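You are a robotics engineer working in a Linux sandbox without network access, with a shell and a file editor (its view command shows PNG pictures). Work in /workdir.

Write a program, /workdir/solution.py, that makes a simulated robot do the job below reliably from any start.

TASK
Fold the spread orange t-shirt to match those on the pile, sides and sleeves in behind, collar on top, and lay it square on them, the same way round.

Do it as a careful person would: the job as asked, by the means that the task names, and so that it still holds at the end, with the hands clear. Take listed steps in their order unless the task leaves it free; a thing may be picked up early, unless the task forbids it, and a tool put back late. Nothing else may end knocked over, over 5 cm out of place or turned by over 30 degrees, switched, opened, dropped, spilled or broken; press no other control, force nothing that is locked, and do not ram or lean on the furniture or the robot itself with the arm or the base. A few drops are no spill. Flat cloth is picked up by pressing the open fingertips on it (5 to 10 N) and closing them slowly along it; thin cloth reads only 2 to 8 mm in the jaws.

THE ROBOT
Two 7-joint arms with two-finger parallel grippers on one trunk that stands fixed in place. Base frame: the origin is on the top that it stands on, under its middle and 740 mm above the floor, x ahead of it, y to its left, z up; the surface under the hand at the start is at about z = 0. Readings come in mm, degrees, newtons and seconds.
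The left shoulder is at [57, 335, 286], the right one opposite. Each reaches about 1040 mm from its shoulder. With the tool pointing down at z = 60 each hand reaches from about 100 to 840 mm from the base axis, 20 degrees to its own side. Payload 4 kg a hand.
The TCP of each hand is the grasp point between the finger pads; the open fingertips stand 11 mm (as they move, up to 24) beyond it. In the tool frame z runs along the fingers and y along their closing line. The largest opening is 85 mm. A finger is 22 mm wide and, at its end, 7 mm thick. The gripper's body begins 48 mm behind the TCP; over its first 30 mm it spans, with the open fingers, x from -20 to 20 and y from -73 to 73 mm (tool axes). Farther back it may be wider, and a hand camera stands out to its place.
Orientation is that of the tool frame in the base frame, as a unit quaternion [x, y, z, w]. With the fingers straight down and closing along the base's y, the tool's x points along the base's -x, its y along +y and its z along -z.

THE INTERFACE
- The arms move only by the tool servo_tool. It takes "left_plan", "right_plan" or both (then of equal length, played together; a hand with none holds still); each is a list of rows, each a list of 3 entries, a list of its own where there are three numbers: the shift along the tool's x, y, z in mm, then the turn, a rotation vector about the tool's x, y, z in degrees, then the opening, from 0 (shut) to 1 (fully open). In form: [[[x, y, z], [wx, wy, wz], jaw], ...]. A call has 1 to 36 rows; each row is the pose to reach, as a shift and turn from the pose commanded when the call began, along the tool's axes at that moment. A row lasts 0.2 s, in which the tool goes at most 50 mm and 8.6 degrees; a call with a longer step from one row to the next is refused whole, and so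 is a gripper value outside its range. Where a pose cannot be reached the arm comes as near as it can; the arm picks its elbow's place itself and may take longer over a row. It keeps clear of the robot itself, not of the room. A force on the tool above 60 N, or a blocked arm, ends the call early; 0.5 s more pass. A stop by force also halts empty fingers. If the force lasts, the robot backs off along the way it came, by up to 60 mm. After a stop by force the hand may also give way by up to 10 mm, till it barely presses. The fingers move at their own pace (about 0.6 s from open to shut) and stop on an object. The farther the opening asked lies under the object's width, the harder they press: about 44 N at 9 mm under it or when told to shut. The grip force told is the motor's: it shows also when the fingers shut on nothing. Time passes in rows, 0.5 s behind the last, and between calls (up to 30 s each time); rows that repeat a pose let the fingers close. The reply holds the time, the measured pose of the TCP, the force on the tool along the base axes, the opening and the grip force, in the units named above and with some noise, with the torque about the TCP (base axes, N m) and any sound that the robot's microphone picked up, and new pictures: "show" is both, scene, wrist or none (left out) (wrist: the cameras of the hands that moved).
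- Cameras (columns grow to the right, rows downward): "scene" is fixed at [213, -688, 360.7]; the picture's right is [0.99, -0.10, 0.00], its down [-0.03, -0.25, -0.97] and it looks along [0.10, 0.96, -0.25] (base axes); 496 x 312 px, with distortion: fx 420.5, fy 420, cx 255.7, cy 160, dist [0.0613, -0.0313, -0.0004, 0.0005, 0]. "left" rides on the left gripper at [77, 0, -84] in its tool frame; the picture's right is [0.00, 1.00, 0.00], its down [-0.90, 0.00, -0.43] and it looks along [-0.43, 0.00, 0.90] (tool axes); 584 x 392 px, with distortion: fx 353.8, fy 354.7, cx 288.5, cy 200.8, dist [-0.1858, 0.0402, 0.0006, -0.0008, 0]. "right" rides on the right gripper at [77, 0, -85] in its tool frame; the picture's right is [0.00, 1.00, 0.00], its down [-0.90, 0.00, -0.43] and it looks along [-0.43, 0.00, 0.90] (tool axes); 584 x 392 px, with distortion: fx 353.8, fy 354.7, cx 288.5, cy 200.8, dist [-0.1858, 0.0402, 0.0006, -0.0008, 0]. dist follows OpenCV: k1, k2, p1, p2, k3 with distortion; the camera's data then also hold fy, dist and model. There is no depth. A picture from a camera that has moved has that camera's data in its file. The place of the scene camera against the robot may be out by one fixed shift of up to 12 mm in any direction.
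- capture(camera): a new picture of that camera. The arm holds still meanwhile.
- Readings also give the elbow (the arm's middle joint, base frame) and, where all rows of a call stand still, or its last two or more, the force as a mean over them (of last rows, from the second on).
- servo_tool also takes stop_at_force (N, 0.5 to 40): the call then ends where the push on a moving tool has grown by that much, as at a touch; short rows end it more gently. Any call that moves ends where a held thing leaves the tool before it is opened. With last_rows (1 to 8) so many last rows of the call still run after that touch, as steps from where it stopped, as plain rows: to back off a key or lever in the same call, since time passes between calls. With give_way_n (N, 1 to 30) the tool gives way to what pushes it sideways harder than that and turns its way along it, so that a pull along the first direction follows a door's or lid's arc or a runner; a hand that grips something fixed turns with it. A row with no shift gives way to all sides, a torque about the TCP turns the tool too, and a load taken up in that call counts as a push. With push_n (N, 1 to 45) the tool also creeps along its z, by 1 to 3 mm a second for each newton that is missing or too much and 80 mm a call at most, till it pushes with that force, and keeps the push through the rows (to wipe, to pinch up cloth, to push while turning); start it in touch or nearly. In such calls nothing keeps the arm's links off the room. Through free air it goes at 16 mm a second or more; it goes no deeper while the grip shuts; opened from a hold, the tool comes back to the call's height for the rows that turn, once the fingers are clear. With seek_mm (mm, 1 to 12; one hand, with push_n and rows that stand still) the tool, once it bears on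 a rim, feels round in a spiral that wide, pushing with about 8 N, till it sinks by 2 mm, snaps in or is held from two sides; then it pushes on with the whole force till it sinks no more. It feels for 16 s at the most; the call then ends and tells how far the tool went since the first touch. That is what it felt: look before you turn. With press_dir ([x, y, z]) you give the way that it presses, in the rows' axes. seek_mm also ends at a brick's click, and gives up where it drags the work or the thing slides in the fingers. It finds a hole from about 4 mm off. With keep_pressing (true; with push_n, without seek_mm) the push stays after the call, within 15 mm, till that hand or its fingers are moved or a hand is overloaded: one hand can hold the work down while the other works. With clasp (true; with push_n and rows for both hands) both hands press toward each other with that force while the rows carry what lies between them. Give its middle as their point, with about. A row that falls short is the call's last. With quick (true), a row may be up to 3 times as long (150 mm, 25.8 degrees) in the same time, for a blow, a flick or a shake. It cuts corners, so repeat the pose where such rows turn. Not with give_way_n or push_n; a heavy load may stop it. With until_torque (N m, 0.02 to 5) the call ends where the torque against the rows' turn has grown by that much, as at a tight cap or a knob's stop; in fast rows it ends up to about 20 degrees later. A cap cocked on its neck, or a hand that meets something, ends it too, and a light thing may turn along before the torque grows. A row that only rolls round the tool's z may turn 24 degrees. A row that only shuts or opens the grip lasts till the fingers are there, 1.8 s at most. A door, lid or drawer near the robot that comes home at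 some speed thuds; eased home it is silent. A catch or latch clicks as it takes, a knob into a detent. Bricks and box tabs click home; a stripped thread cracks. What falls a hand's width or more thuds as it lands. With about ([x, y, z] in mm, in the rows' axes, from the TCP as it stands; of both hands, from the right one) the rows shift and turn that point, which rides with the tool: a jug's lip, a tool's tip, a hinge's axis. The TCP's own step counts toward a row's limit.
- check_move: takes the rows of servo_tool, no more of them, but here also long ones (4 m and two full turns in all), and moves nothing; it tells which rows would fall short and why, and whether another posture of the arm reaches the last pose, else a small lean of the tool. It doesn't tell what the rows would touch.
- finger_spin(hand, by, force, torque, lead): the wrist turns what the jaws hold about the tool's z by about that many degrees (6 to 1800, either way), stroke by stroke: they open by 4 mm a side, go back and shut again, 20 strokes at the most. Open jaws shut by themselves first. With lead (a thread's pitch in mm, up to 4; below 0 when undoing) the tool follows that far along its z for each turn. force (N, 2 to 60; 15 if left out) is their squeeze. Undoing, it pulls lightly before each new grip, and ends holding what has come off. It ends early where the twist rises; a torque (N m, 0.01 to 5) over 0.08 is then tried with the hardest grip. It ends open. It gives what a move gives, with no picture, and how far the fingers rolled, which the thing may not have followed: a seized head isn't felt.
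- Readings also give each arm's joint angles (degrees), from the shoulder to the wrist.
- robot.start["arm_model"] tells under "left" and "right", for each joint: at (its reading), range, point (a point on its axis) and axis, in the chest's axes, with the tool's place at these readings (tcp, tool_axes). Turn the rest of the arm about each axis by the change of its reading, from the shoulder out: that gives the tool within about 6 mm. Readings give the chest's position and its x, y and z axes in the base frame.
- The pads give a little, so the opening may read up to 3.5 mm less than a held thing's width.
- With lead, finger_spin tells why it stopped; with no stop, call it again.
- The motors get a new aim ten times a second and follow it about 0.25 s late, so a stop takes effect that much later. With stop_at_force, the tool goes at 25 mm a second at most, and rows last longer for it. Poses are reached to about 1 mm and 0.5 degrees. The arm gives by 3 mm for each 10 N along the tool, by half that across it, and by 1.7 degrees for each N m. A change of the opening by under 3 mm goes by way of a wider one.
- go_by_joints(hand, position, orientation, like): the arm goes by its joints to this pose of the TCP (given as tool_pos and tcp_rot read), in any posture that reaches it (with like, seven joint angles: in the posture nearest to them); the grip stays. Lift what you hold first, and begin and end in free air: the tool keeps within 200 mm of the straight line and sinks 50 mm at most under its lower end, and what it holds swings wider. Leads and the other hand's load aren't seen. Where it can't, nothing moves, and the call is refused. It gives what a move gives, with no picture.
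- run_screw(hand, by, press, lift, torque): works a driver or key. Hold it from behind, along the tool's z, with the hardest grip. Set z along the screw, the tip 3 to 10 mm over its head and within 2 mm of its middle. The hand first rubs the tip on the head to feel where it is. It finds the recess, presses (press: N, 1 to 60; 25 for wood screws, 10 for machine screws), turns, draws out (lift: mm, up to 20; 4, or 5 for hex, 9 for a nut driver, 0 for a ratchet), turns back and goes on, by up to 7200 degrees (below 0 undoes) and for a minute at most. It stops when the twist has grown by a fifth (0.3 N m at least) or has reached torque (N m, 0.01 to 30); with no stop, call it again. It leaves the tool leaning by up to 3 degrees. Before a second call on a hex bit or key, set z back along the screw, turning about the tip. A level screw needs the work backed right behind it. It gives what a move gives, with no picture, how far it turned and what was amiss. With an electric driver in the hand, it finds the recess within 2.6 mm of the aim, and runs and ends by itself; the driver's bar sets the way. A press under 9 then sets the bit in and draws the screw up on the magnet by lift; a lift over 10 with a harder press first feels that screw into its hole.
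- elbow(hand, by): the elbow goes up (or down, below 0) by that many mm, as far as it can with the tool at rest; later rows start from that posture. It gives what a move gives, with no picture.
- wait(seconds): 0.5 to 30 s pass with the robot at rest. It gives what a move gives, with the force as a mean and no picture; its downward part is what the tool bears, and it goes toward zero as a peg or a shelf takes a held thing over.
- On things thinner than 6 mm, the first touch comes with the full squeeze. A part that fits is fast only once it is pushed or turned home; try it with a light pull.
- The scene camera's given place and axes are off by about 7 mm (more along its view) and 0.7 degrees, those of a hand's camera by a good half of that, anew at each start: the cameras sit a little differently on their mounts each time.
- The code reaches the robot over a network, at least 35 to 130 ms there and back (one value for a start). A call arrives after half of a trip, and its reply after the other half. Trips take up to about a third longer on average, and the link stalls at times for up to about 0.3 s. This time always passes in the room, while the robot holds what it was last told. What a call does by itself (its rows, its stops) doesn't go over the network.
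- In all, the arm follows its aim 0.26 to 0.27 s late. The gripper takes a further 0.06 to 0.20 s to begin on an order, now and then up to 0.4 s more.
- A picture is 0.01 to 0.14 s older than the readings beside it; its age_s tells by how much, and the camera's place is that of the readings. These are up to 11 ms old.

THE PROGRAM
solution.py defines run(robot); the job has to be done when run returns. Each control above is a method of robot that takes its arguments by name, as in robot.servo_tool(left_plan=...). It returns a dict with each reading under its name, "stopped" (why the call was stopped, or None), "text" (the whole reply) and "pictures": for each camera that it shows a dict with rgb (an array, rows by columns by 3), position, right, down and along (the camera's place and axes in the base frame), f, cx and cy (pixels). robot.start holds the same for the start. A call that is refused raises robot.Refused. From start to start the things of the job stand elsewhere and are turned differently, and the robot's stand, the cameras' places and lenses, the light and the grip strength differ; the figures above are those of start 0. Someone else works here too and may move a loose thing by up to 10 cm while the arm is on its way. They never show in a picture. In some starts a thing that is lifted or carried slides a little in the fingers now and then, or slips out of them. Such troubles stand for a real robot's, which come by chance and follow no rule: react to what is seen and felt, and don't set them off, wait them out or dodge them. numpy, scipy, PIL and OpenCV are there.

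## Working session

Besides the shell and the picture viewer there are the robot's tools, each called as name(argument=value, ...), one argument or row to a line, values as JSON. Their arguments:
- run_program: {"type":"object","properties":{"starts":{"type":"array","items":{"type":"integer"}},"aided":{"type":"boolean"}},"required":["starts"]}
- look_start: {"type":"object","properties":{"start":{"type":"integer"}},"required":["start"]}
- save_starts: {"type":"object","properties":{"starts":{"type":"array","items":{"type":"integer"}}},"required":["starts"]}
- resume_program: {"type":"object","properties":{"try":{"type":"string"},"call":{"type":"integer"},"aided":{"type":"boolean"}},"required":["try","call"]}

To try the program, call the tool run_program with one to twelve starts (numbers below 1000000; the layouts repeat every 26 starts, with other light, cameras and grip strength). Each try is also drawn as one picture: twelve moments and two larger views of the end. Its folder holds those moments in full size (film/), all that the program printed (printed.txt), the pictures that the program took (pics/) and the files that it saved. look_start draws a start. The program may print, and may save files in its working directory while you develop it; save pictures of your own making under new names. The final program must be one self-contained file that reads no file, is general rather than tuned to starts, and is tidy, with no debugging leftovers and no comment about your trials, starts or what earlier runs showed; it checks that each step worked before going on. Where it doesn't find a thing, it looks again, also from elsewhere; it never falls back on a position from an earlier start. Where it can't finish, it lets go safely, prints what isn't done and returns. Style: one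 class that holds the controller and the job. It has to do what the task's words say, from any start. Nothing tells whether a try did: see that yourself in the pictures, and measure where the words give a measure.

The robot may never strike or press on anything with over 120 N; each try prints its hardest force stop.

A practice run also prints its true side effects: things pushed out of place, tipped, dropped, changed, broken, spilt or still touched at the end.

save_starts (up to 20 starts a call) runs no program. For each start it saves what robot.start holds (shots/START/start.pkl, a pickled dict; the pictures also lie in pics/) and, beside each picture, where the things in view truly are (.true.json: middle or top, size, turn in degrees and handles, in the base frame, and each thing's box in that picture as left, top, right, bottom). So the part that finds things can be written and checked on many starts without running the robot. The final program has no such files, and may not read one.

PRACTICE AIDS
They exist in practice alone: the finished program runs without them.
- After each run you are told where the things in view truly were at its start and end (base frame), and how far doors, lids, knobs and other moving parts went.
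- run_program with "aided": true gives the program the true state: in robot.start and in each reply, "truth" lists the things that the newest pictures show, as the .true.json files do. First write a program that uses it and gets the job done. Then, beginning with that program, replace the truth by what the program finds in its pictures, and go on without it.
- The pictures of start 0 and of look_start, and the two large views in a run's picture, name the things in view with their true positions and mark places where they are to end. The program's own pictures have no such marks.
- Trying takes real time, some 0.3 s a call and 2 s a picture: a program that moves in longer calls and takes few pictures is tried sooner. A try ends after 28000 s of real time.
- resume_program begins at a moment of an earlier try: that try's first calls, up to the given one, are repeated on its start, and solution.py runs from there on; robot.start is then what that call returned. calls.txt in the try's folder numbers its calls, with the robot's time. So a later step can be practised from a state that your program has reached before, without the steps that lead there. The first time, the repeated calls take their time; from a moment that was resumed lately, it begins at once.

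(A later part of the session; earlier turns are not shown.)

run_program(
  starts=[390,391,392,395,396,399,400,401,404,406,409,414],
  aided=false,
)

```text
start 390: the program ran to its end; ended at 198 s after 96 calls; force stops 0; side effects: none; picture: runs/021_start390/film.png
truly, at the start (base frame, mm): orange t-shirt middle [328.0, -26.0, 2.0]; folded orange t-shirt middle [328.0, 426.0, 31.0], turned 120.0 degrees; marker pack middle [470.0, -375.0, 10.0], turned -180.0 degrees; folded orange t-shirt middle [326.0, 438.0, 10.0], turned 118.0 degrees; mini eraser middle [320.0, -375.0, 10.0], turned 176.0 degrees; magnet pack middle [215.0, -375.0, 9.0], turned -177.0 degrees; brown mailer right inner wall middle [445.0, -471.0, 2.0], turned to 0.0 degrees (shut 90.0, open 0.0); brown mailer right wall top middle [445.0, -505.0, 2.0], turned to 0.0 degrees (shut 90.0, open 0.0)
truly, at the end (base frame, mm): orange t-shirt middle [335.0, 423.0, 54.0]; marker pack middle [470.0, -375.0, 10.0], turned -180.0 degrees; mini eraser middle [320.0, -375.0, 10.0], turned 176.0 degrees; folded orange t-shirt middle [328.0, 426.0, 31.0], turned 120.0 degrees; brown mailer right inner wall middle [445.0, -471.0, 2.0], turned to 0.0 degrees (shut 90.0, open 0.0); brown mailer right wall top middle [445.0, -505.0, 2.0], turned to 0.0 degrees (shut 90.0, open 0.0); folded orange t-shirt middle [326.0, 438.0, 10.0], turned 118.0 degrees; brown mailer right outer wall middle [445.0, -540.0, 2.0], turned to 0.0 degrees (shut 90.0, open 0.0); magnet pack middle [215.0, -375.0, 9.0], turned -177.0 degrees; brown mailer right back ear middle [353.0, -548.0, 2.0], turned to 0.0 degrees (shut 90.0, open 0.0); brown mailer right front ear middle [537.0,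 -548.0, 2.0], turned to -0.0 degrees (shut 90.0, open 0.0); brown mailer right lid wing middle [260.0, -560.0, 2.0], turned to 0.0 degrees (shut 90.0, open 0.0)
truly, parts that move: brown mailer right inner wall turns from 90 (shut) to 0 (open) degrees: 0 at the start, 0 to 0 on the way, 0 at the end; brown mailer right wall top turns from 90 (shut) to 0 (open) degrees: 0 at the start, 0 to 0 on the way, 0 at the end; brown mailer right back ear turns from 90 (shut) to 0 (open) degrees: 0 at the start, 0 to 0 on the way, 0 at the end; brown mailer right lid wing turns from 90 (shut) to 0 (open) degrees: 0 at the start, 0 to 0 on the way, 0 at the end; brown mailer right outer wall turns from 90 (shut) to 0 (open) degrees: 0 at the start, 0 to 0 on the way, 0 at the end; brown mailer right front ear turns from 90 (shut) to 0 (open) degrees: -0 at the start, -0 to -0 on the way, -0 at the end; brown mailer back wall turns from 90 (shut) to 0 (open) degrees: -0 at the start, -0 to -0 on the way, -0 at the end; brown mailer lid turns from 90 (shut) to 0 (open) degrees: -0 at the start, -0 to -0 on the way, -0 at the end

start 391: the program ran to its end; ended at 208 s after 95 calls; force stops 0; side effects: none; picture: runs/021_start391/film.png
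truly, at the start (base frame, mm): orange t-shirt middle [328.0, -4.0, 2.0]; marker pack middle [470.0, -425.0, 10.0], turned -180.0 degrees; mini eraser middle [320.0, -425.0, 10.0], turned 176.0 degrees; brown mailer right inner wall middle [445.0, -521.0, 2.0], turned to 0.0 degrees (shut 90.0, open 0.0); brown mailer right wall top middle [445.0, -555.0, 2.0], turned to 0.0 degrees (shut 90.0, open 0.0); magnet pack middle [215.0, -425.0, 9.0], turned -177.0 degrees; folded orange t-shirt middle [301.0, 366.0, 31.0], turned 59.0 degrees; brown mailer right outer wall middle [445.0, -590.0, 2.0], turned to 0.0 degrees (shut 90.0, open 0.0); folded orange t-shirt middle [308.0, 368.0, 10.0], turned 56.0 degrees; brown mailer right front ear middle [537.0, -597.0, 2.0], turned to -0.0 degrees (shut 90.0, open 0.0); brown mailer right back ear middle [354.0, -597.0, 2.0], turned to 0.0 degrees (shut 90.0, open 0.0)
truly, at the end (base frame, mm): orange t-shirt middle [300.0, 364.0, 55.0]; marker pack middle [470.0, -425.0, 10.0], turned -180.0 degrees; mini eraser middle [320.0, -425.0, 10.0], turned 176.0 degrees; folded orange t-shirt middle [301.0, 366.0, 31.0], turned 59.0 degrees; folded orange t-shirt middle [308.0, 368.0, 10.0], turned 56.0 degrees; brown mailer right inner wall middle [445.0, -521.0, 2.0], turned to 0.0 degrees (shut 90.0, open 0.0); brown mailer right wall top middle [445.0, -555.0, 2.0], turned to 0.0 degrees (shut 90.0, open 0.0); magnet pack middle [215.0, -425.0, 9.0], turned -177.0 degrees; brown mailer right outer wall middle [445.0, -590.0, 2.0], turned to 0.0 degrees (shut 90.0, open 0.0); brown mailer right back ear middle [354.0, -597.0, 2.0], turned to 0.0 degrees (shut 90.0, open 0.0); brown mailer right front ear middle [537.0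, -597.0, 2.0], turned to -0.0 degrees (shut 90.0, open 0.0)
truly, parts that move: brown mailer right inner wall turns from 90 (shut) to 0 (open) degrees: 0 at the start, 0 to 0 on the way, 0 at the end; brown mailer right wall top turns from 90 (shut) to 0 (open) degrees: 0 at the start, 0 to 0 on the way, 0 at the end; brown mailer right outer wall turns from 90 (shut) to 0 (open) degrees: 0 at the start, 0 to 0 on the way, 0 at the end; brown mailer right front ear turns from 90 (shut) to 0 (open) degrees: -0 at the start, -0 to -0 on the way, -0 at the end; brown mailer right back ear turns from 90 (shut) to 0 (open) degrees: 0 at the start, 0 to 0 on the way, 0 at the end; brown mailer right lid wing turns from 90 (shut) to 0 (open) degrees: 0 at the start, 0 to 0 on the way, 0 at the end

start 392: the program ran to its end; ended at 208 s after 97 calls; force stops 0; side effects: none; picture: runs/021_start392/film.png
truly, at the start (base frame, mm): orange t-shirt middle [304.0, -64.0, 2.0]; marker pack middle [470.0, -425.0, 10.0], turned -180.0 degrees; folded orange t-shirt middle [305.0, 359.0, 31.0], turned 62.0 degrees; mini eraser middle [320.0, -425.0, 10.0], turned 176.0 degrees; folded orange t-shirt middle [312.0, 361.0, 10.0], turned 59.0 degrees; brown mailer right inner wall middle [445.0, -521.0, 2.0], turned to 0.0 degrees (shut 90.0, open 0.0); brown mailer right wall top middle [445.0, -555.0, 2.0], turned to 0.0 degrees (shut 90.0, open 0.0)
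truly, at the end (base frame, mm): orange t-shirt middle [310.0, 362.0, 54.0]; marker pack middle [470.0, -425.0, 10.0], turned -180.0 degrees; mini eraser middle [320.0, -425.0, 10.0], turned 176.0 degrees; folded orange t-shirt middle [305.0, 359.0, 31.0], turned 62.0 degrees; folded orange t-shirt middle [312.0, 361.0, 10.0], turned 59.0 degrees; brown mailer right inner wall middle [445.0, -521.0, 2.0], turned to 0.0 degrees (shut 90.0, open 0.0); brown mailer right wall top middle [445.0, -555.0, 2.0], turned to 0.0 degrees (shut 90.0, open 0.0); magnet pack middle [215.0, -425.0, 9.0], turned -177.0 degrees; brown mailer right outer wall middle [445.0, -590.0, 2.0], turned to 0.0 degrees (shut 90.0, open 0.0); brown mailer right back ear middle [354.0, -597.0, 2.0], turned to 0.0 degrees (shut 90.0, open 0.0); brown mailer right front ear middle [537.0, -597.0, 2.0], turned to -0.0 degrees (shut 90.0, open 0.0)
truly, parts that move: brown mailer right inner wall turns from 90 (shut) to 0 (open) degrees: 0 at the start, 0 to 0 on the way, 0 at the end; brown mailer right wall top turns from 90 (shut) to 0 (open) degrees: 0 at the start, 0 to 0 on the way, 0 at the end; brown mailer right outer wall turns from 90 (shut) to 0 (open) degrees: 0 at the start, 0 to 0 on the way, 0 at the end; brown mailer right lid wing turns from 90 (shut) to 0 (open) degrees: 0 at the start, 0 to 0 on the way, 0 at the end; brown mailer right back ear turns from 90 (shut) to 0 (open) degrees: 0 at the start, 0 to 0 on the way, 0 at the end; brown mailer right front ear turns from 90 (shut) to 0 (open) degrees: -0 at the start, -0 to -0 on the way, -0 at the end; brown mailer lid turns from 90 (shut) to 0 (open) degrees: -0 at the start, -0 to -0 on the way, -0 at the end; brown mailer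 tuck flap turns from 90 (shut) to 0 (open) degrees: -0 at the start, -0 to -0 on the way, -0 at the end

start 395: the program ran to its end; ended at 214 s after 98 calls; force stops 0; side effects: none; picture: runs/021_start395/film.png
truly, at the start (base frame, mm): orange t-shirt middle [269.0, 43.0, 2.0]; marker pack middle [470.0, -325.0, 10.0], turned -180.0 degrees; mini eraser middle [320.0, -325.0, 10.0], turned 176.0 degrees; folded orange t-shirt middle [248.0, 521.0, 31.0], turned 123.0 degrees; folded orange t-shirt middle [245.0, 532.0, 10.0], turned 120.0 degrees; magnet pack middle [215.0, -325.0, 9.0], turned -177.0 degrees; brown mailer right inner wall middle [445.0, -421.0, 2.0], turned to 0.0 degrees (shut 90.0, open 0.0); brown mailer right wall top middle [445.0, -455.0, 2.0], turned to 0.0 degrees (shut 90.0, open 0.0)
truly, at the end (base frame, mm): orange t-shirt middle [257.0, 519.0, 54.0]; marker pack middle [470.0, -325.0, 10.0], turned -180.0 degrees; brown mailer right inner wall middle [445.0, -421.0, 2.0], turned to 0.0 degrees (shut 90.0, open 0.0); mini eraser middle [320.0, -325.0, 10.0], turned 176.0 degrees; brown mailer right wall top middle [445.0, -455.0, 2.0], turned to 0.0 degrees (shut 90.0, open 0.0); folded orange t-shirt middle [248.0, 521.0, 31.0], turned 123.0 degrees; brown mailer right outer wall middle [445.0, -490.0, 2.0], turned to 0.0 degrees (shut 90.0, open 0.0); brown mailer right back ear middle [353.0, -497.0, 2.0], turned to 0.0 degrees (shut 90.0, open 0.0); folded orange t-shirt middle [245.0, 532.0, 10.0], turned 120.0 degrees; brown mailer right front ear middle [537.0, -497.0, 2.0], turned to -0.0 degrees (shut 90.0, open 0.0); magnet pack middle [215.0, -325.0, 9.0], turned -177.0 degrees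; brown mailer right lid wing middle [260.0, -509.0, 2.0], turned to 0.0 degrees (shut 90.0, open 0.0); brown mailer middle [445.0, -620.0, 2.0], turned 90.0 degrees; brown mailer back wall middle [352.0, -620.0, 2.0], turned to -0.0 degrees (shut 90.0, open 0.0); brown mailer front wall middle [538.0, -620.0, 2.0], turned to 0.0 degrees (shut 90.0, open 0.0)
truly, parts that move: brown mailer right inner wall turns from 90 (shut) to 0 (open) degrees: 0 at the start, 0 to 0 on the way, 0 at the end; brown mailer right wall top turns from 90 (shut) to 0 (open) degrees: 0 at the start, 0 to 0 on the way, 0 at the end; brown mailer right back ear turns from 90 (shut) to 0 (open) degrees: 0 at the start, 0 to 0 on the way, 0 at the end; brown mailer right lid wing turns from 90 (shut) to 0 (open) degrees: 0 at the start, 0 to 0 on the way, 0 at the end; brown mailer right outer wall turns from 90 (shut) to 0 (open) degrees: 0 at the start, 0 to 0 on the way, 0 at the end; brown mailer right front ear turns from 90 (shut) to 0 (open) degrees: -0 at the start, -0 to -0 on the way, -0 at the end; brown mailer lid turns from 90 (shut) to 0 (open) degrees: -0 at the start, -0 to -0 on the way, -0 at the end; brown mailer back wall turns from 90 (shut) to 0 (open) degrees: -0 at the start, -0 to -0 on the way, -0 at the end

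start 396: the program ran to its end; ended at 219 s after 96 calls; force stops 0; side effects: none; picture: runs/021_start396/film.png
truly, at the start (base frame, mm): orange t-shirt middle [307.0, 59.0, 2.0]; marker pack middle [470.0, -325.0, 10.0], turned -180.0 degrees; mini eraser middle [320.0, -325.0, 10.0], turned 176.0 degrees; folded orange t-shirt middle [247.0, 517.0, 31.0], turned 80.0 degrees; folded orange t-shirt middle [250.0, 529.0, 10.0], turned 77.0 degrees; magnet pack middle [215.0, -325.0, 9.0], turned -177.0 degrees; brown mailer right inner wall middle [445.0, -421.0, 2.0], turned to 0.0 degrees (shut 90.0, open 0.0); brown mailer right wall top middle [445.0, -455.0, 2.0], turned to 0.0 degrees (shut 90.0, open 0.0)
truly, at the end (base frame, mm): orange t-shirt middle [257.0, 513.0, 55.0]; marker pack middle [470.0, -325.0, 10.0], turned -180.0 degrees; brown mailer right inner wall middle [445.0, -421.0, 2.0], turned to 0.0 degrees (shut 90.0, open 0.0); mini eraser middle [320.0, -325.0, 10.0], turned 176.0 degrees; brown mailer right wall top middle [445.0, -455.0, 2.0], turned to 0.0 degrees (shut 90.0, open 0.0); folded orange t-shirt middle [247.0, 517.0, 31.0], turned 80.0 degrees; brown mailer right outer wall middle [445.0, -490.0, 2.0], turned to 0.0 degrees (shut 90.0, open 0.0); brown mailer right back ear middle [353.0, -497.0, 2.0], turned to 0.0 degrees (shut 90.0, open 0.0); folded orange t-shirt middle [250.0, 529.0, 10.0], turned 77.0 degrees; brown mailer right front ear middle [537.0, -497.0, 2.0], turned to -0.0 degrees (shut 90.0, open 0.0); magnet pack middle [215.0, -325.0, 9.0], turned -177.0 degrees; brown mailer right lid wing middle [260.0, -509.0, 2.0], turned to 0.0 degrees (shut 90.0, open 0.0); brown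 mailer middle [445.0, -620.0, 2.0], turned 90.0 degrees; brown mailer back wall middle [352.0, -620.0, 2.0], turned to -0.0 degrees (shut 90.0, open 0.0); brown mailer front wall middle [538.0, -620.0, 2.0], turned to 0.0 degrees (shut 90.0, open 0.0)
truly, parts that move: brown mailer right inner wall turns from 90 (shut) to 0 (open) degrees: 0 at the start, 0 to 0 on the way, 0 at the end; brown mailer right wall top turns from 90 (shut) to 0 (open) degrees: 0 at the start, 0 to 0 on the way, 0 at the end; brown mailer right back ear turns from 90 (shut) to 0 (open) degrees: 0 at the start, 0 to 0 on the way, 0 at the end; brown mailer right lid wing turns from 90 (shut) to 0 (open) degrees: 0 at the start, 0 to 0 on the way, 0 at the end; brown mailer right outer wall turns from 90 (shut) to 0 (open) degrees: 0 at the start, 0 to 0 on the way, 0 at the end; brown mailer right front ear turns from 90 (shut) to 0 (open) degrees: -0 at the start, -0 to -0 on the way, -0 at the end; brown mailer lid turns from 90 (shut) to 0 (open) degrees: -0 at the start, -0 to -0 on the way, -0 at the end; brown mailer back wall turns from 90 (shut) to 0 (open) degrees: -0 at the start, -0 to -0 on the way, -0 at the end

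start 399: the program ran to its end; ended at 190 s after 95 calls; force stops 0; side effects: none; picture: runs/021_start399/film.png
truly, at the start (base frame, mm): orange t-shirt middle [284.0, 35.0, 2.0]; marker pack middle [470.0, -375.0, 10.0], turned -180.0 degrees; mini eraser middle [320.0, -375.0, 10.0], turned 176.0 degrees; brown mailer right inner wall middle [445.0, -471.0, 2.0], turned to 0.0 degrees (shut 90.0, open 0.0); folded orange t-shirt middle [383.0, 459.0, 31.0], turned 123.0 degrees; folded orange t-shirt middle [381.0, 470.0, 10.0], turned 121.0 degrees; brown mailer right wall top middle [445.0, -505.0, 2.0], turned to 0.0 degrees (shut 90.0, open 0.0); magnet pack middle [215.0, -375.0, 9.0], turned -177.0 degrees
truly, at the end (base frame, mm): orange t-shirt middle [388.0, 461.0, 55.0]; marker pack middle [470.0, -375.0, 10.0], turned -180.0 degrees; mini eraser middle [320.0, -375.0, 10.0], turned 176.0 degrees; folded orange t-shirt middle [383.0, 459.0, 31.0], turned 123.0 degrees; brown mailer right inner wall middle [445.0, -471.0, 2.0], turned to 0.0 degrees (shut 90.0, open 0.0); brown mailer right wall top middle [445.0, -505.0, 2.0], turned to 0.0 degrees (shut 90.0, open 0.0); folded orange t-shirt middle [381.0, 470.0, 10.0], turned 121.0 degrees; brown mailer right outer wall middle [445.0, -540.0, 2.0], turned to 0.0 degrees (shut 90.0, open 0.0); magnet pack middle [215.0, -375.0, 9.0], turned -177.0 degrees; brown mailer right back ear middle [354.0, -547.0, 2.0], turned to 0.0 degrees (shut 90.0, open 0.0); brown mailer right front ear middle [537.0, -547.0, 2.0], turned to -0.0 degrees (shut 90.0, open 0.0); brown mailer right lid wing middle [260.0, -559.0, 2.0], turned to 0.0 degrees (shut 90.0, open 0.0)
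truly, parts that move: brown mailer right inner wall turns from 90 (shut) to 0 (open) degrees: 0 at the start, 0 to 0 on the way, 0 at the end; brown mailer right wall top turns from 90 (shut) to 0 (open) degrees: 0 at the start, 0 to 0 on the way, 0 at the end; brown mailer right back ear turns from 90 (shut) to 0 (open) degrees: 0 at the start, 0 to 0 on the way, 0 at the end; brown mailer right lid wing turns from 90 (shut) to 0 (open) degrees: 0 at the start, 0 to 0 on the way, 0 at the end; brown mailer right outer wall turns from 90 (shut) to 0 (open) degrees: 0 at the start, 0 to 0 on the way, 0 at the end; brown mailer right front ear turns from 90 (shut) to 0 (open) degrees: -0 at the start, -0 to -0 on the way, -0 at the end

start 400: the program ran to its end; ended at 225 s after 99 calls; force stops 0; side effects: none; picture: runs/021_start400/film.png
truly, at the start (base frame, mm): orange t-shirt middle [269.0, 36.0, 2.0]; marker pack middle [470.0, -325.0, 10.0], turned -180.0 degrees; mini eraser middle [320.0, -325.0, 10.0], turned 176.0 degrees; folded orange t-shirt middle [236.0, 510.0, 31.0], turned 77.0 degrees; folded orange t-shirt middle [240.0, 520.0, 10.0], turned 74.0 degrees; magnet pack middle [215.0, -325.0, 9.0], turned -177.0 degrees; brown mailer right inner wall middle [445.0, -421.0, 2.0], turned to 0.0 degrees (shut 90.0, open 0.0); brown mailer right wall top middle [445.0, -455.0, 2.0], turned to 0.0 degrees (shut 90.0, open 0.0)
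truly, at the end (base frame, mm): orange t-shirt middle [231.0, 511.0, 54.0]; marker pack middle [470.0, -325.0, 10.0], turned -180.0 degrees; mini eraser middle [320.0, -325.0, 10.0], turned 176.0 degrees; brown mailer right inner wall middle [445.0, -421.0, 2.0], turned to 0.0 degrees (shut 90.0, open 0.0); brown mailer right wall top middle [445.0, -455.0, 2.0], turned to 0.0 degrees (shut 90.0, open 0.0); folded orange t-shirt middle [237.0, 510.0, 31.0], turned 77.0 degrees; brown mailer right outer wall middle [445.0, -490.0, 2.0], turned to 0.0 degrees (shut 90.0, open 0.0); folded orange t-shirt middle [240.0, 520.0, 10.0], turned 74.0 degrees; brown mailer right back ear middle [353.0, -497.0, 2.0], turned to 0.0 degrees (shut 90.0, open 0.0); brown mailer right front ear middle [537.0, -497.0, 2.0], turned to -0.0 degrees (shut 90.0, open 0.0); magnet pack middle [215.0, -325.0, 9.0], turned -177.0 degrees; brown mailer right lid wing middle [260.0, -509.0, 2.0], turned to 0.0 degrees (shut 90.0, open 0.0); brown mailer middle [445.0, -620.0, 2.0], turned 90.0 degrees; brown mailer back wall middle [352.0, -620.0, 2.0], turned to -0.0 degrees (shut 90.0, open 0.0); brown mailer front wall middle [538.0, -620.0, 2.0], turned to 0.0 degrees (shut 90.0, open 0.0)
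truly, parts that move: brown mailer right inner wall turns from 90 (shut) to 0 (open) degrees: 0 at the start, 0 to 0 on the way, 0 at the end; brown mailer right wall top turns from 90 (shut) to 0 (open) degrees: 0 at the start, 0 to 0 on the way, 0 at the end; brown mailer right lid wing turns from 90 (shut) to 0 (open) degrees: 0 at the start, 0 to 0 on the way, 0 at the end; brown mailer right back ear turns from 90 (shut) to 0 (open) degrees: 0 at the start, 0 to 0 on the way, 0 at the end; brown mailer right outer wall turns from 90 (shut) to 0 (open) degrees: 0 at the start, 0 to 0 on the way, 0 at the end; brown mailer right front ear turns from 90 (shut) to 0 (open) degrees: -0 at the start, -0 to -0 on the way, -0 at the end; brown mailer tuck flap turns from 90 (shut) to 0 (open) degrees: -0 at the start, -0 to -0 on the way, -0 at the end; brown mailer lid turns from 90 (shut) to 0 (open) degrees: -0 at the start, -0 to -0 on the way, -0 at the end

start 401: the program ran to its end; ended at 248 s after 116 calls; force stops 0; side effects: none; picture: runs/021_start401/film.png
truly, at the start (base frame, mm): orange t-shirt middle [307.0, -64.0, 2.0]; marker pack middle [470.0, -425.0, 10.0], turned -180.0 degrees; mini eraser middle [320.0, -425.0, 10.0], turned 176.0 degrees; folded orange t-shirt middle [291.0, 332.0, 31.0], turned 102.0 degrees; brown mailer right inner wall middle [445.0, -521.0, 2.0], turned to 0.0 degrees (shut 90.0, open 0.0); folded orange t-shirt middle [289.0, 334.0, 10.0], turned 99.0 degrees; brown mailer right wall top middle [445.0, -555.0, 2.0], turned to 0.0 degrees (shut 90.0, open 0.0); magnet pack middle [215.0, -425.0, 9.0], turned -177.0 degrees; brown mailer right outer wall middle [445.0, -590.0, 2.0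], turned to 0.0 degrees (shut 90.0, open 0.0)
truly, at the end (base frame, mm): orange t-shirt middle [283.0, 328.0, 56.0]; marker pack middle [470.0, -425.0, 10.0], turned -180.0 degrees; mini eraser middle [320.0, -425.0, 10.0], turned 176.0 degrees; folded orange t-shirt middle [286.0, 338.0, 31.0], turned 102.0 degrees; folded orange t-shirt middle [285.0, 340.0, 10.0], turned 99.0 degrees; brown mailer right inner wall middle [445.0, -521.0, 2.0], turned to 0.0 degrees (shut 90.0, open 0.0); brown mailer right wall top middle [445.0, -555.0, 2.0], turned to 0.0 degrees (shut 90.0, open 0.0); magnet pack middle [215.0, -425.0, 9.0], turned -177.0 degrees; brown mailer right outer wall middle [445.0, -590.0, 2.0], turned to 0.0 degrees (shut 90.0, open 0.0); brown mailer right back ear middle [354.0, -597.0, 2.0], turned to 0.0 degrees (shut 90.0, open 0.0); brown mailer right front ear middle [537.0, -597.0, 2.0], turned to -0.0 degrees (shut 90.0, open 0.0)
truly, parts that move: brown mailer right inner wall turns from 90 (shut) to 0 (open) degrees: 0 at the start, 0 to 0 on the way, 0 at the end; brown mailer right wall top turns from 90 (shut) to 0 (open) degrees: 0 at the start, 0 to 0 on the way, 0 at the end; brown mailer right outer wall turns from 90 (shut) to 0 (open) degrees: 0 at the start, 0 to 0 on the way, 0 at the end; brown mailer right lid wing turns from 90 (shut) to 0 (open) degrees: 0 at the start, 0 to 0 on the way, 0 at the end; brown mailer right back ear turns from 90 (shut) to 0 (open) degrees: 0 at the start, 0 to 0 on the way, 0 at the end; brown mailer right front ear turns from 90 (shut) to 0 (open) degrees: -0 at the start, -0 to -0 on the way, -0 at the end; brown mailer lid turns from 90 (shut) to 0 (open) degrees: -0 at the start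, -0 to -0 on the way, -0 at the end; brown mailer tuck flap turns from 90 (shut) to 0 (open) degrees: -0 at the start, -0 to -0 on the way, -0 at the end

start 404: the program ran to its end; ended at 202 s after 96 calls; force stops 0; side effects: none; picture: runs/021_start404/film.png
truly, at the start (base frame, mm): orange t-shirt middle [304.0, 59.0, 2.0]; folded orange t-shirt middle [414.0, 473.0, 31.0], turned 86.0 degrees; folded orange t-shirt middle [416.0, 485.0, 10.0], turned 83.0 degrees; marker pack middle [470.0, -325.0, 10.0], turned -180.0 degrees; mini eraser middle [320.0, -325.0, 10.0], turned 176.0 degrees; brown mailer right inner wall middle [445.0, -421.0, 2.0], turned to 0.0 degrees (shut 90.0, open 0.0)
truly, at the end (base frame, mm): orange t-shirt middle [407.0, 472.0, 55.0]; marker pack middle [470.0, -325.0, 10.0], turned -180.0 degrees; brown mailer right inner wall middle [445.0, -421.0, 2.0], turned to 0.0 degrees (shut 90.0, open 0.0); mini eraser middle [320.0, -325.0, 10.0], turned 176.0 degrees; brown mailer right wall top middle [445.0, -455.0, 2.0], turned to 0.0 degrees (shut 90.0, open 0.0); folded orange t-shirt middle [414.0, 473.0, 31.0], turned 86.0 degrees; brown mailer right outer wall middle [445.0, -490.0, 2.0], turned to 0.0 degrees (shut 90.0, open 0.0); brown mailer right back ear middle [353.0, -497.0, 2.0], turned to 0.0 degrees (shut 90.0, open 0.0); folded orange t-shirt middle [416.0, 485.0, 10.0], turned 83.0 degrees; brown mailer right front ear middle [537.0, -497.0, 2.0], turned to -0.0 degrees (shut 90.0, open 0.0); magnet pack middle [215.0, -325.0, 9.0], turned -177.0 degrees; brown mailer right lid wing middle [260.0, -509.0, 2.0], turned to 0.0 degrees (shut 90.0, open 0.0); brown mailer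 middle [445.0, -620.0, 2.0], turned 90.0 degrees; brown mailer back wall middle [352.0, -620.0, 2.0], turned to -0.0 degrees (shut 90.0, open 0.0); brown mailer front wall middle [538.0, -620.0, 2.0], turned to 0.0 degrees (shut 90.0, open 0.0)
truly, parts that move: brown mailer right inner wall turns from 90 (shut) to 0 (open) degrees: 0 at the start, 0 to 0 on the way, 0 at the end; brown mailer right wall top turns from 90 (shut) to 0 (open) degrees: 0 at the start, 0 to 0 on the way, 0 at the end; brown mailer right back ear turns from 90 (shut) to 0 (open) degrees: 0 at the start, 0 to 0 on the way, 0 at the end; brown mailer right lid wing turns from 90 (shut) to 0 (open) degrees: 0 at the start, 0 to 0 on the way, 0 at the end; brown mailer right outer wall turns from 90 (shut) to 0 (open) degrees: 0 at the start, 0 to 0 on the way, 0 at the end; brown mailer right front ear turns from 90 (shut) to 0 (open) degrees: -0 at the start, -0 to -0 on the way, -0 at the end; brown mailer back wall turns from 90 (shut) to 0 (open) degrees: -0 at the start, -0 to -0 on the way, -0 at the end; brown mailer front wall turns from 90 (shut) to 0 (open) degrees: 0 at the start, 0 to 0 on the way, 0 at the end

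start 406: the program ran to its end; ended at 204 s after 100 calls; force stops 0; side effects: none; picture: runs/021_start406/film.png
truly, at the start (base frame, mm): orange t-shirt middle [293.0, -12.0, 2.0]; marker pack middle [420.0, -375.0, 10.0], turned -180.0 degrees; folded orange t-shirt middle [269.0, 449.0, 31.0], turned 93.0 degrees; folded orange t-shirt middle [269.0, 456.0, 10.0], turned 90.0 degrees; mini eraser middle [270.0, -375.0, 10.0], turned 176.0 degrees
truly, at the end (base frame, mm): orange t-shirt middle [271.0, 447.0, 55.0]; marker pack middle [420.0, -375.0, 10.0], turned -180.0 degrees; folded orange t-shirt middle [269.0, 449.0, 31.0], turned 93.0 degrees; brown mailer right inner wall middle [395.0, -471.0, 2.0], turned to 0.0 degrees (shut 90.0, open 0.0); mini eraser middle [270.0, -375.0, 10.0], turned 176.0 degrees; brown mailer right wall top middle [395.0, -505.0, 2.0], turned to 0.0 degrees (shut 90.0, open 0.0); folded orange t-shirt middle [269.0, 456.0, 10.0], turned 90.0 degrees; brown mailer right outer wall middle [395.0, -540.0, 2.0], turned to 0.0 degrees (shut 90.0, open 0.0); brown mailer right front ear middle [487.0, -547.0, 2.0], turned to -0.0 degrees (shut 90.0, open 0.0); brown mailer right back ear middle [304.0, -547.0, 2.0], turned to 0.0 degrees (shut 90.0, open 0.0); magnet pack middle [165.0, -375.0, 9.0], turned -177.0 degrees
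truly, parts that move: brown mailer right inner wall turns from 90 (shut) to 0 (open) degrees: 0 at the start, 0 to 0 on the way, 0 at the end; brown mailer right wall top turns from 90 (shut) to 0 (open) degrees: 0 at the start, 0 to 0 on the way, 0 at the end; brown mailer right back ear turns from 90 (shut) to 0 (open) degrees: 0 at the start, 0 to 0 on the way, 0 at the end; brown mailer right lid wing turns from 90 (shut) to 0 (open) degrees: 0 at the start, 0 to 0 on the way, 0 at the end; brown mailer right outer wall turns from 90 (shut) to 0 (open) degrees: 0 at the start, 0 to 0 on the way, 0 at the end; brown mailer right front ear turns from 90 (shut) to 0 (open) degrees: -0 at the start, -0 to -0 on the way, -0 at the end; brown mailer lid turns from 90 (shut) to 0 (open) degrees: -0 at the start, -0 to -0 on the way, -0 at the end; brown mailer back wall turns from 90 (shut) to 0 (open) degrees: -0 at the start, -0 to -0 on the way, -0 at the end

start 409: the program ran to its end; ended at 204 s after 96 calls; force stops 0; side effects: none; picture: runs/021_start409/film.png
truly, at the start (base frame, mm): orange t-shirt middle [299.0, 25.0, 2.0]; folded orange t-shirt middle [362.0, 387.0, 31.0], turned 88.0 degrees; marker pack middle [470.0, -375.0, 10.0], turned -180.0 degrees; folded orange t-shirt middle [363.0, 398.0, 10.0], turned 86.0 degrees; mini eraser middle [320.0, -375.0, 10.0], turned 176.0 degrees; magnet pack middle [215.0, -375.0, 9.0], turned -177.0 degrees; brown mailer right inner wall middle [445.0, -471.0, 2.0], turned to 0.0 degrees (shut 90.0, open 0.0); brown mailer right wall top middle [445.0, -505.0, 2.0], turned to 0.0 degrees (shut 90.0, open 0.0)
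truly, at the end (base frame, mm): orange t-shirt middle [366.0, 387.0, 55.0]; marker pack middle [470.0, -375.0, 10.0], turned -180.0 degrees; mini eraser middle [320.0, -375.0, 10.0], turned 176.0 degrees; folded orange t-shirt middle [362.0, 387.0, 31.0], turned 88.0 degrees; brown mailer right inner wall middle [445.0, -471.0, 2.0], turned to 0.0 degrees (shut 90.0, open 0.0); brown mailer right wall top middle [445.0, -505.0, 2.0], turned to 0.0 degrees (shut 90.0, open 0.0); folded orange t-shirt middle [363.0, 398.0, 10.0], turned 86.0 degrees; brown mailer right outer wall middle [445.0, -540.0, 2.0], turned to 0.0 degrees (shut 90.0, open 0.0); magnet pack middle [215.0, -375.0, 9.0], turned -177.0 degrees; brown mailer right back ear middle [354.0, -547.0, 2.0], turned to 0.0 degrees (shut 90.0, open 0.0); brown mailer right front ear middle [537.0, -547.0, 2.0], turned to -0.0 degrees (shut 90.0, open 0.0); brown mailer right lid wing middle [260.0, -559.0, 2.0], turned to 0.0 degrees (shut 90.0, open 0.0)
truly, parts that move: brown mailer right inner wall turns from 90 (shut) to 0 (open) degrees: 0 at the start, 0 to 0 on the way, 0 at the end; brown mailer right wall top turns from 90 (shut) to 0 (open) degrees: 0 at the start, 0 to 0 on the way, 0 at the end; brown mailer right back ear turns from 90 (shut) to 0 (open) degrees: 0 at the start, 0 to 0 on the way, 0 at the end; brown mailer right lid wing turns from 90 (shut) to 0 (open) degrees: 0 at the start, 0 to 0 on the way, 0 at the end; brown mailer right outer wall turns from 90 (shut) to 0 (open) degrees: 0 at the start, 0 to 0 on the way, 0 at the end; brown mailer right front ear turns from 90 (shut) to 0 (open) degrees: -0 at the start, -0 to -0 on the way, -0 at the end

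start 414: the program ran to its end; ended at 210 s after 95 calls; force stops 0; side effects: none; picture: runs/021_start414/film.png
truly, at the start (base frame, mm): orange t-shirt middle [300.0, 58.0, 2.0]; folded orange t-shirt middle [356.0, 476.0, 31.0], turned 90.0 degrees; folded orange t-shirt middle [357.0, 485.0, 10.0], turned 87.0 degrees; marker pack middle [470.0, -325.0, 10.0], turned -180.0 degrees; mini eraser middle [320.0, -325.0, 10.0], turned 176.0 degrees; magnet pack middle [215.0, -325.0, 9.0], turned -177.0 degrees; brown mailer right inner wall middle [445.0, -421.0, 2.0], turned to 0.0 degrees (shut 90.0, open 0.0)
truly, at the end (base frame, mm): orange t-shirt middle [359.0, 475.0, 54.0]; marker pack middle [470.0, -325.0, 10.0], turned -180.0 degrees; brown mailer right inner wall middle [445.0, -421.0, 2.0], turned to 0.0 degrees (shut 90.0, open 0.0); mini eraser middle [320.0, -325.0, 10.0], turned 176.0 degrees; brown mailer right wall top middle [445.0, -455.0, 2.0], turned to 0.0 degrees (shut 90.0, open 0.0); folded orange t-shirt middle [356.0, 476.0, 31.0], turned 90.0 degrees; brown mailer right outer wall middle [445.0, -490.0, 2.0], turned to 0.0 degrees (shut 90.0, open 0.0); brown mailer right back ear middle [353.0, -497.0, 2.0], turned to 0.0 degrees (shut 90.0, open 0.0); folded orange t-shirt middle [357.0, 485.0, 10.0], turned 87.0 degrees; brown mailer right front ear middle [537.0, -497.0, 2.0], turned to -0.0 degrees (shut 90.0, open 0.0); magnet pack middle [215.0, -325.0, 9.0], turned -177.0 degrees; brown mailer right lid wing middle [260.0, -509.0, 2.0], turned to 0.0 degrees (shut 90.0, open 0.0); brown mailer middle [445.0, -620.0, 2.0], turned 90.0 degrees; brown mailer back wall middle [352.0, -620.0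, 2.0], turned to -0.0 degrees (shut 90.0, open 0.0); brown mailer front wall middle [538.0, -620.0, 2.0], turned to 0.0 degrees (shut 90.0, open 0.0)
truly, parts that move: brown mailer right inner wall turns from 90 (shut) to 0 (open) degrees: 0 at the start, 0 to 0 on the way, 0 at the end; brown mailer right lid wing turns from 90 (shut) to 0 (open) degrees: 0 at the start, 0 to 0 on the way, 0 at the end; brown mailer right back ear turns from 90 (shut) to 0 (open) degrees: 0 at the start, 0 to 0 on the way, 0 at the end; brown mailer right wall top turns from 90 (shut) to 0 (open) degrees: 0 at the start, 0 to 0 on the way, 0 at the end; brown mailer right outer wall turns from 90 (shut) to 0 (open) degrees: 0 at the start, 0 to 0 on the way, 0 at the end; brown mailer right front ear turns from 90 (shut) to 0 (open) degrees: -0 at the start, -0 to -0 on the way, -0 at the end; brown mailer back wall turns from 90 (shut) to 0 (open) degrees: -0 at the start, -0 to -0 on the way, -0 at the end; brown mailer front wall turns from 90 (shut) to 0 (open) degrees: 0 at the start, 0 to 0 on the way, 0 at the end
```

```bash
cd /workdir; for r in runs/021_*; do echo "== $r"; cat $r/printed.txt; grep -v '^   ' $r/log.txt | grep -E 'TUCK|PUT_BACK|DEEPER|False|LIES_SQ|^END'; done; wc -l dev/core.py
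```

```text
== runs/021_start390
LIES_SQUARE -> True
END t 197.7 real 1783 shirt [231.6,376.1,27.8,90.,90.,212.] pile [241.8,374.1,29.8,90.,90.,212.] [333.8,426.8] mount [-2.8,-2.2,0.] [2.8,0.3,-0.]
== runs/021_start391
LIES_SQUARE -> True
END t 207.8 real 1809 shirt [204.6,423.7,-29.8,90.,90.,212.] pile [214.3,417.4,-31.3,90.,90.,212.] [304.9,362.3] mount [1.,0.6,0.] [0.1,-3.2,-0.]
== runs/021_start392
LIES_SQUARE -> True
END t 208.3 real 1819 shirt [208.7,425.3,-30.5,90.,90.,212.] pile [216.1,405.2,-28.,90.,90.,212.] [309.7,355.4] mount [1.6,-0.9,0.] [6.,-0.7,-0.]
== runs/021_start395
LIES_SQUARE -> True
END t 213.9 real 1759 shirt [170.7,436.7,40.2,90.,90.,212.] pile [162.6,465.9,32.2,90.,90.,212.] [252.3,522.4] mount [-2.1,-0.7,0.] [3.,4.,-0.]
== runs/021_start396
LIES_SQUARE -> True
END t 218.6 real 1794 shirt [143.4,530.9,-9.9,90.,90.,212.] pile [146.7,534.7,-10.9,90.,90.,212.] [250.8,514.6] mount [-3.2,-0.7,0.] [-1.9,3.3,-0.]
== runs/021_start399
LIES_SQUARE -> True
END t 189.6 real 1747 shirt [286.2,399.5,31.9,90.,90.,212.] pile [302.7,402.1,33.9,90.,90.,212.] [390.7,461.2] mount [-2.2,0.3,0.] [-1.8,0.2,0.]
== runs/021_start400
LIES_SQUARE -> True
END t 224.9 real 1862 shirt [123.3,554.5,-17.8,90.,90.,212.] pile [136.6,531.2,-13.3,90.,90.,212.] [239.8,506.8] mount [5.2,0.3,-0.] [-0.4,-3.2,-0.]
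== runs/021_start401
LIES_SQUARE -> False
LIES_SQUARE -> True
END t 247.7 real 2100 shirt [182.4,301.3,16.3,90.,90.,212.] pile [189.4,311.3,11.3,90.,90.,212.] [293.3,332.] mount [5.2,-4.6,-0.] [3.4,0.3,-0.]
== runs/021_start404
LIES_SQUARE -> True
END t 201.6 real 1862 shirt [289.3,490.1,-7.3,90.,90.,212.] pile [314.,479.3,-4.8,90.,90.,212.] [419.6,470.4] mount [-1.7,0.9,-0.] [-5.2,1.2,-0.]
== runs/021_start406
LIES_SQUARE -> True
END t 204.0 real 1843 shirt [157.5,434.4,4.6,90.,90.,212.] pile [166.1,441.6,2.6,90.,90.,212.] [272.,446.4] mount [6.5,1.,-0.] [5.2,0.9,-0.]
== runs/021_start409
DEEPER 0.8
LIES_SQUARE -> True
END t 203.4 real 1649 shirt [251.3,382.5,1.3,90.,90.,212.] pile [259.9,386.2,-1.2,90.,90.,212.] [365.9,384.1] mount [4.5,-0.7,-0.] [-1.4,1.6,0.]
== runs/021_start414
LIES_SQUARE -> True
END t 209.5 real 1885 shirt [242.5,480.3,-0.3,90.,90.,212.] pile [255.8,475.3,-0.8,90.,90.,212.] [361.8,473.7] mount [6.9,-2.6,-0.] [5.8,-2.1,-0.]
890 dev/core.py
```

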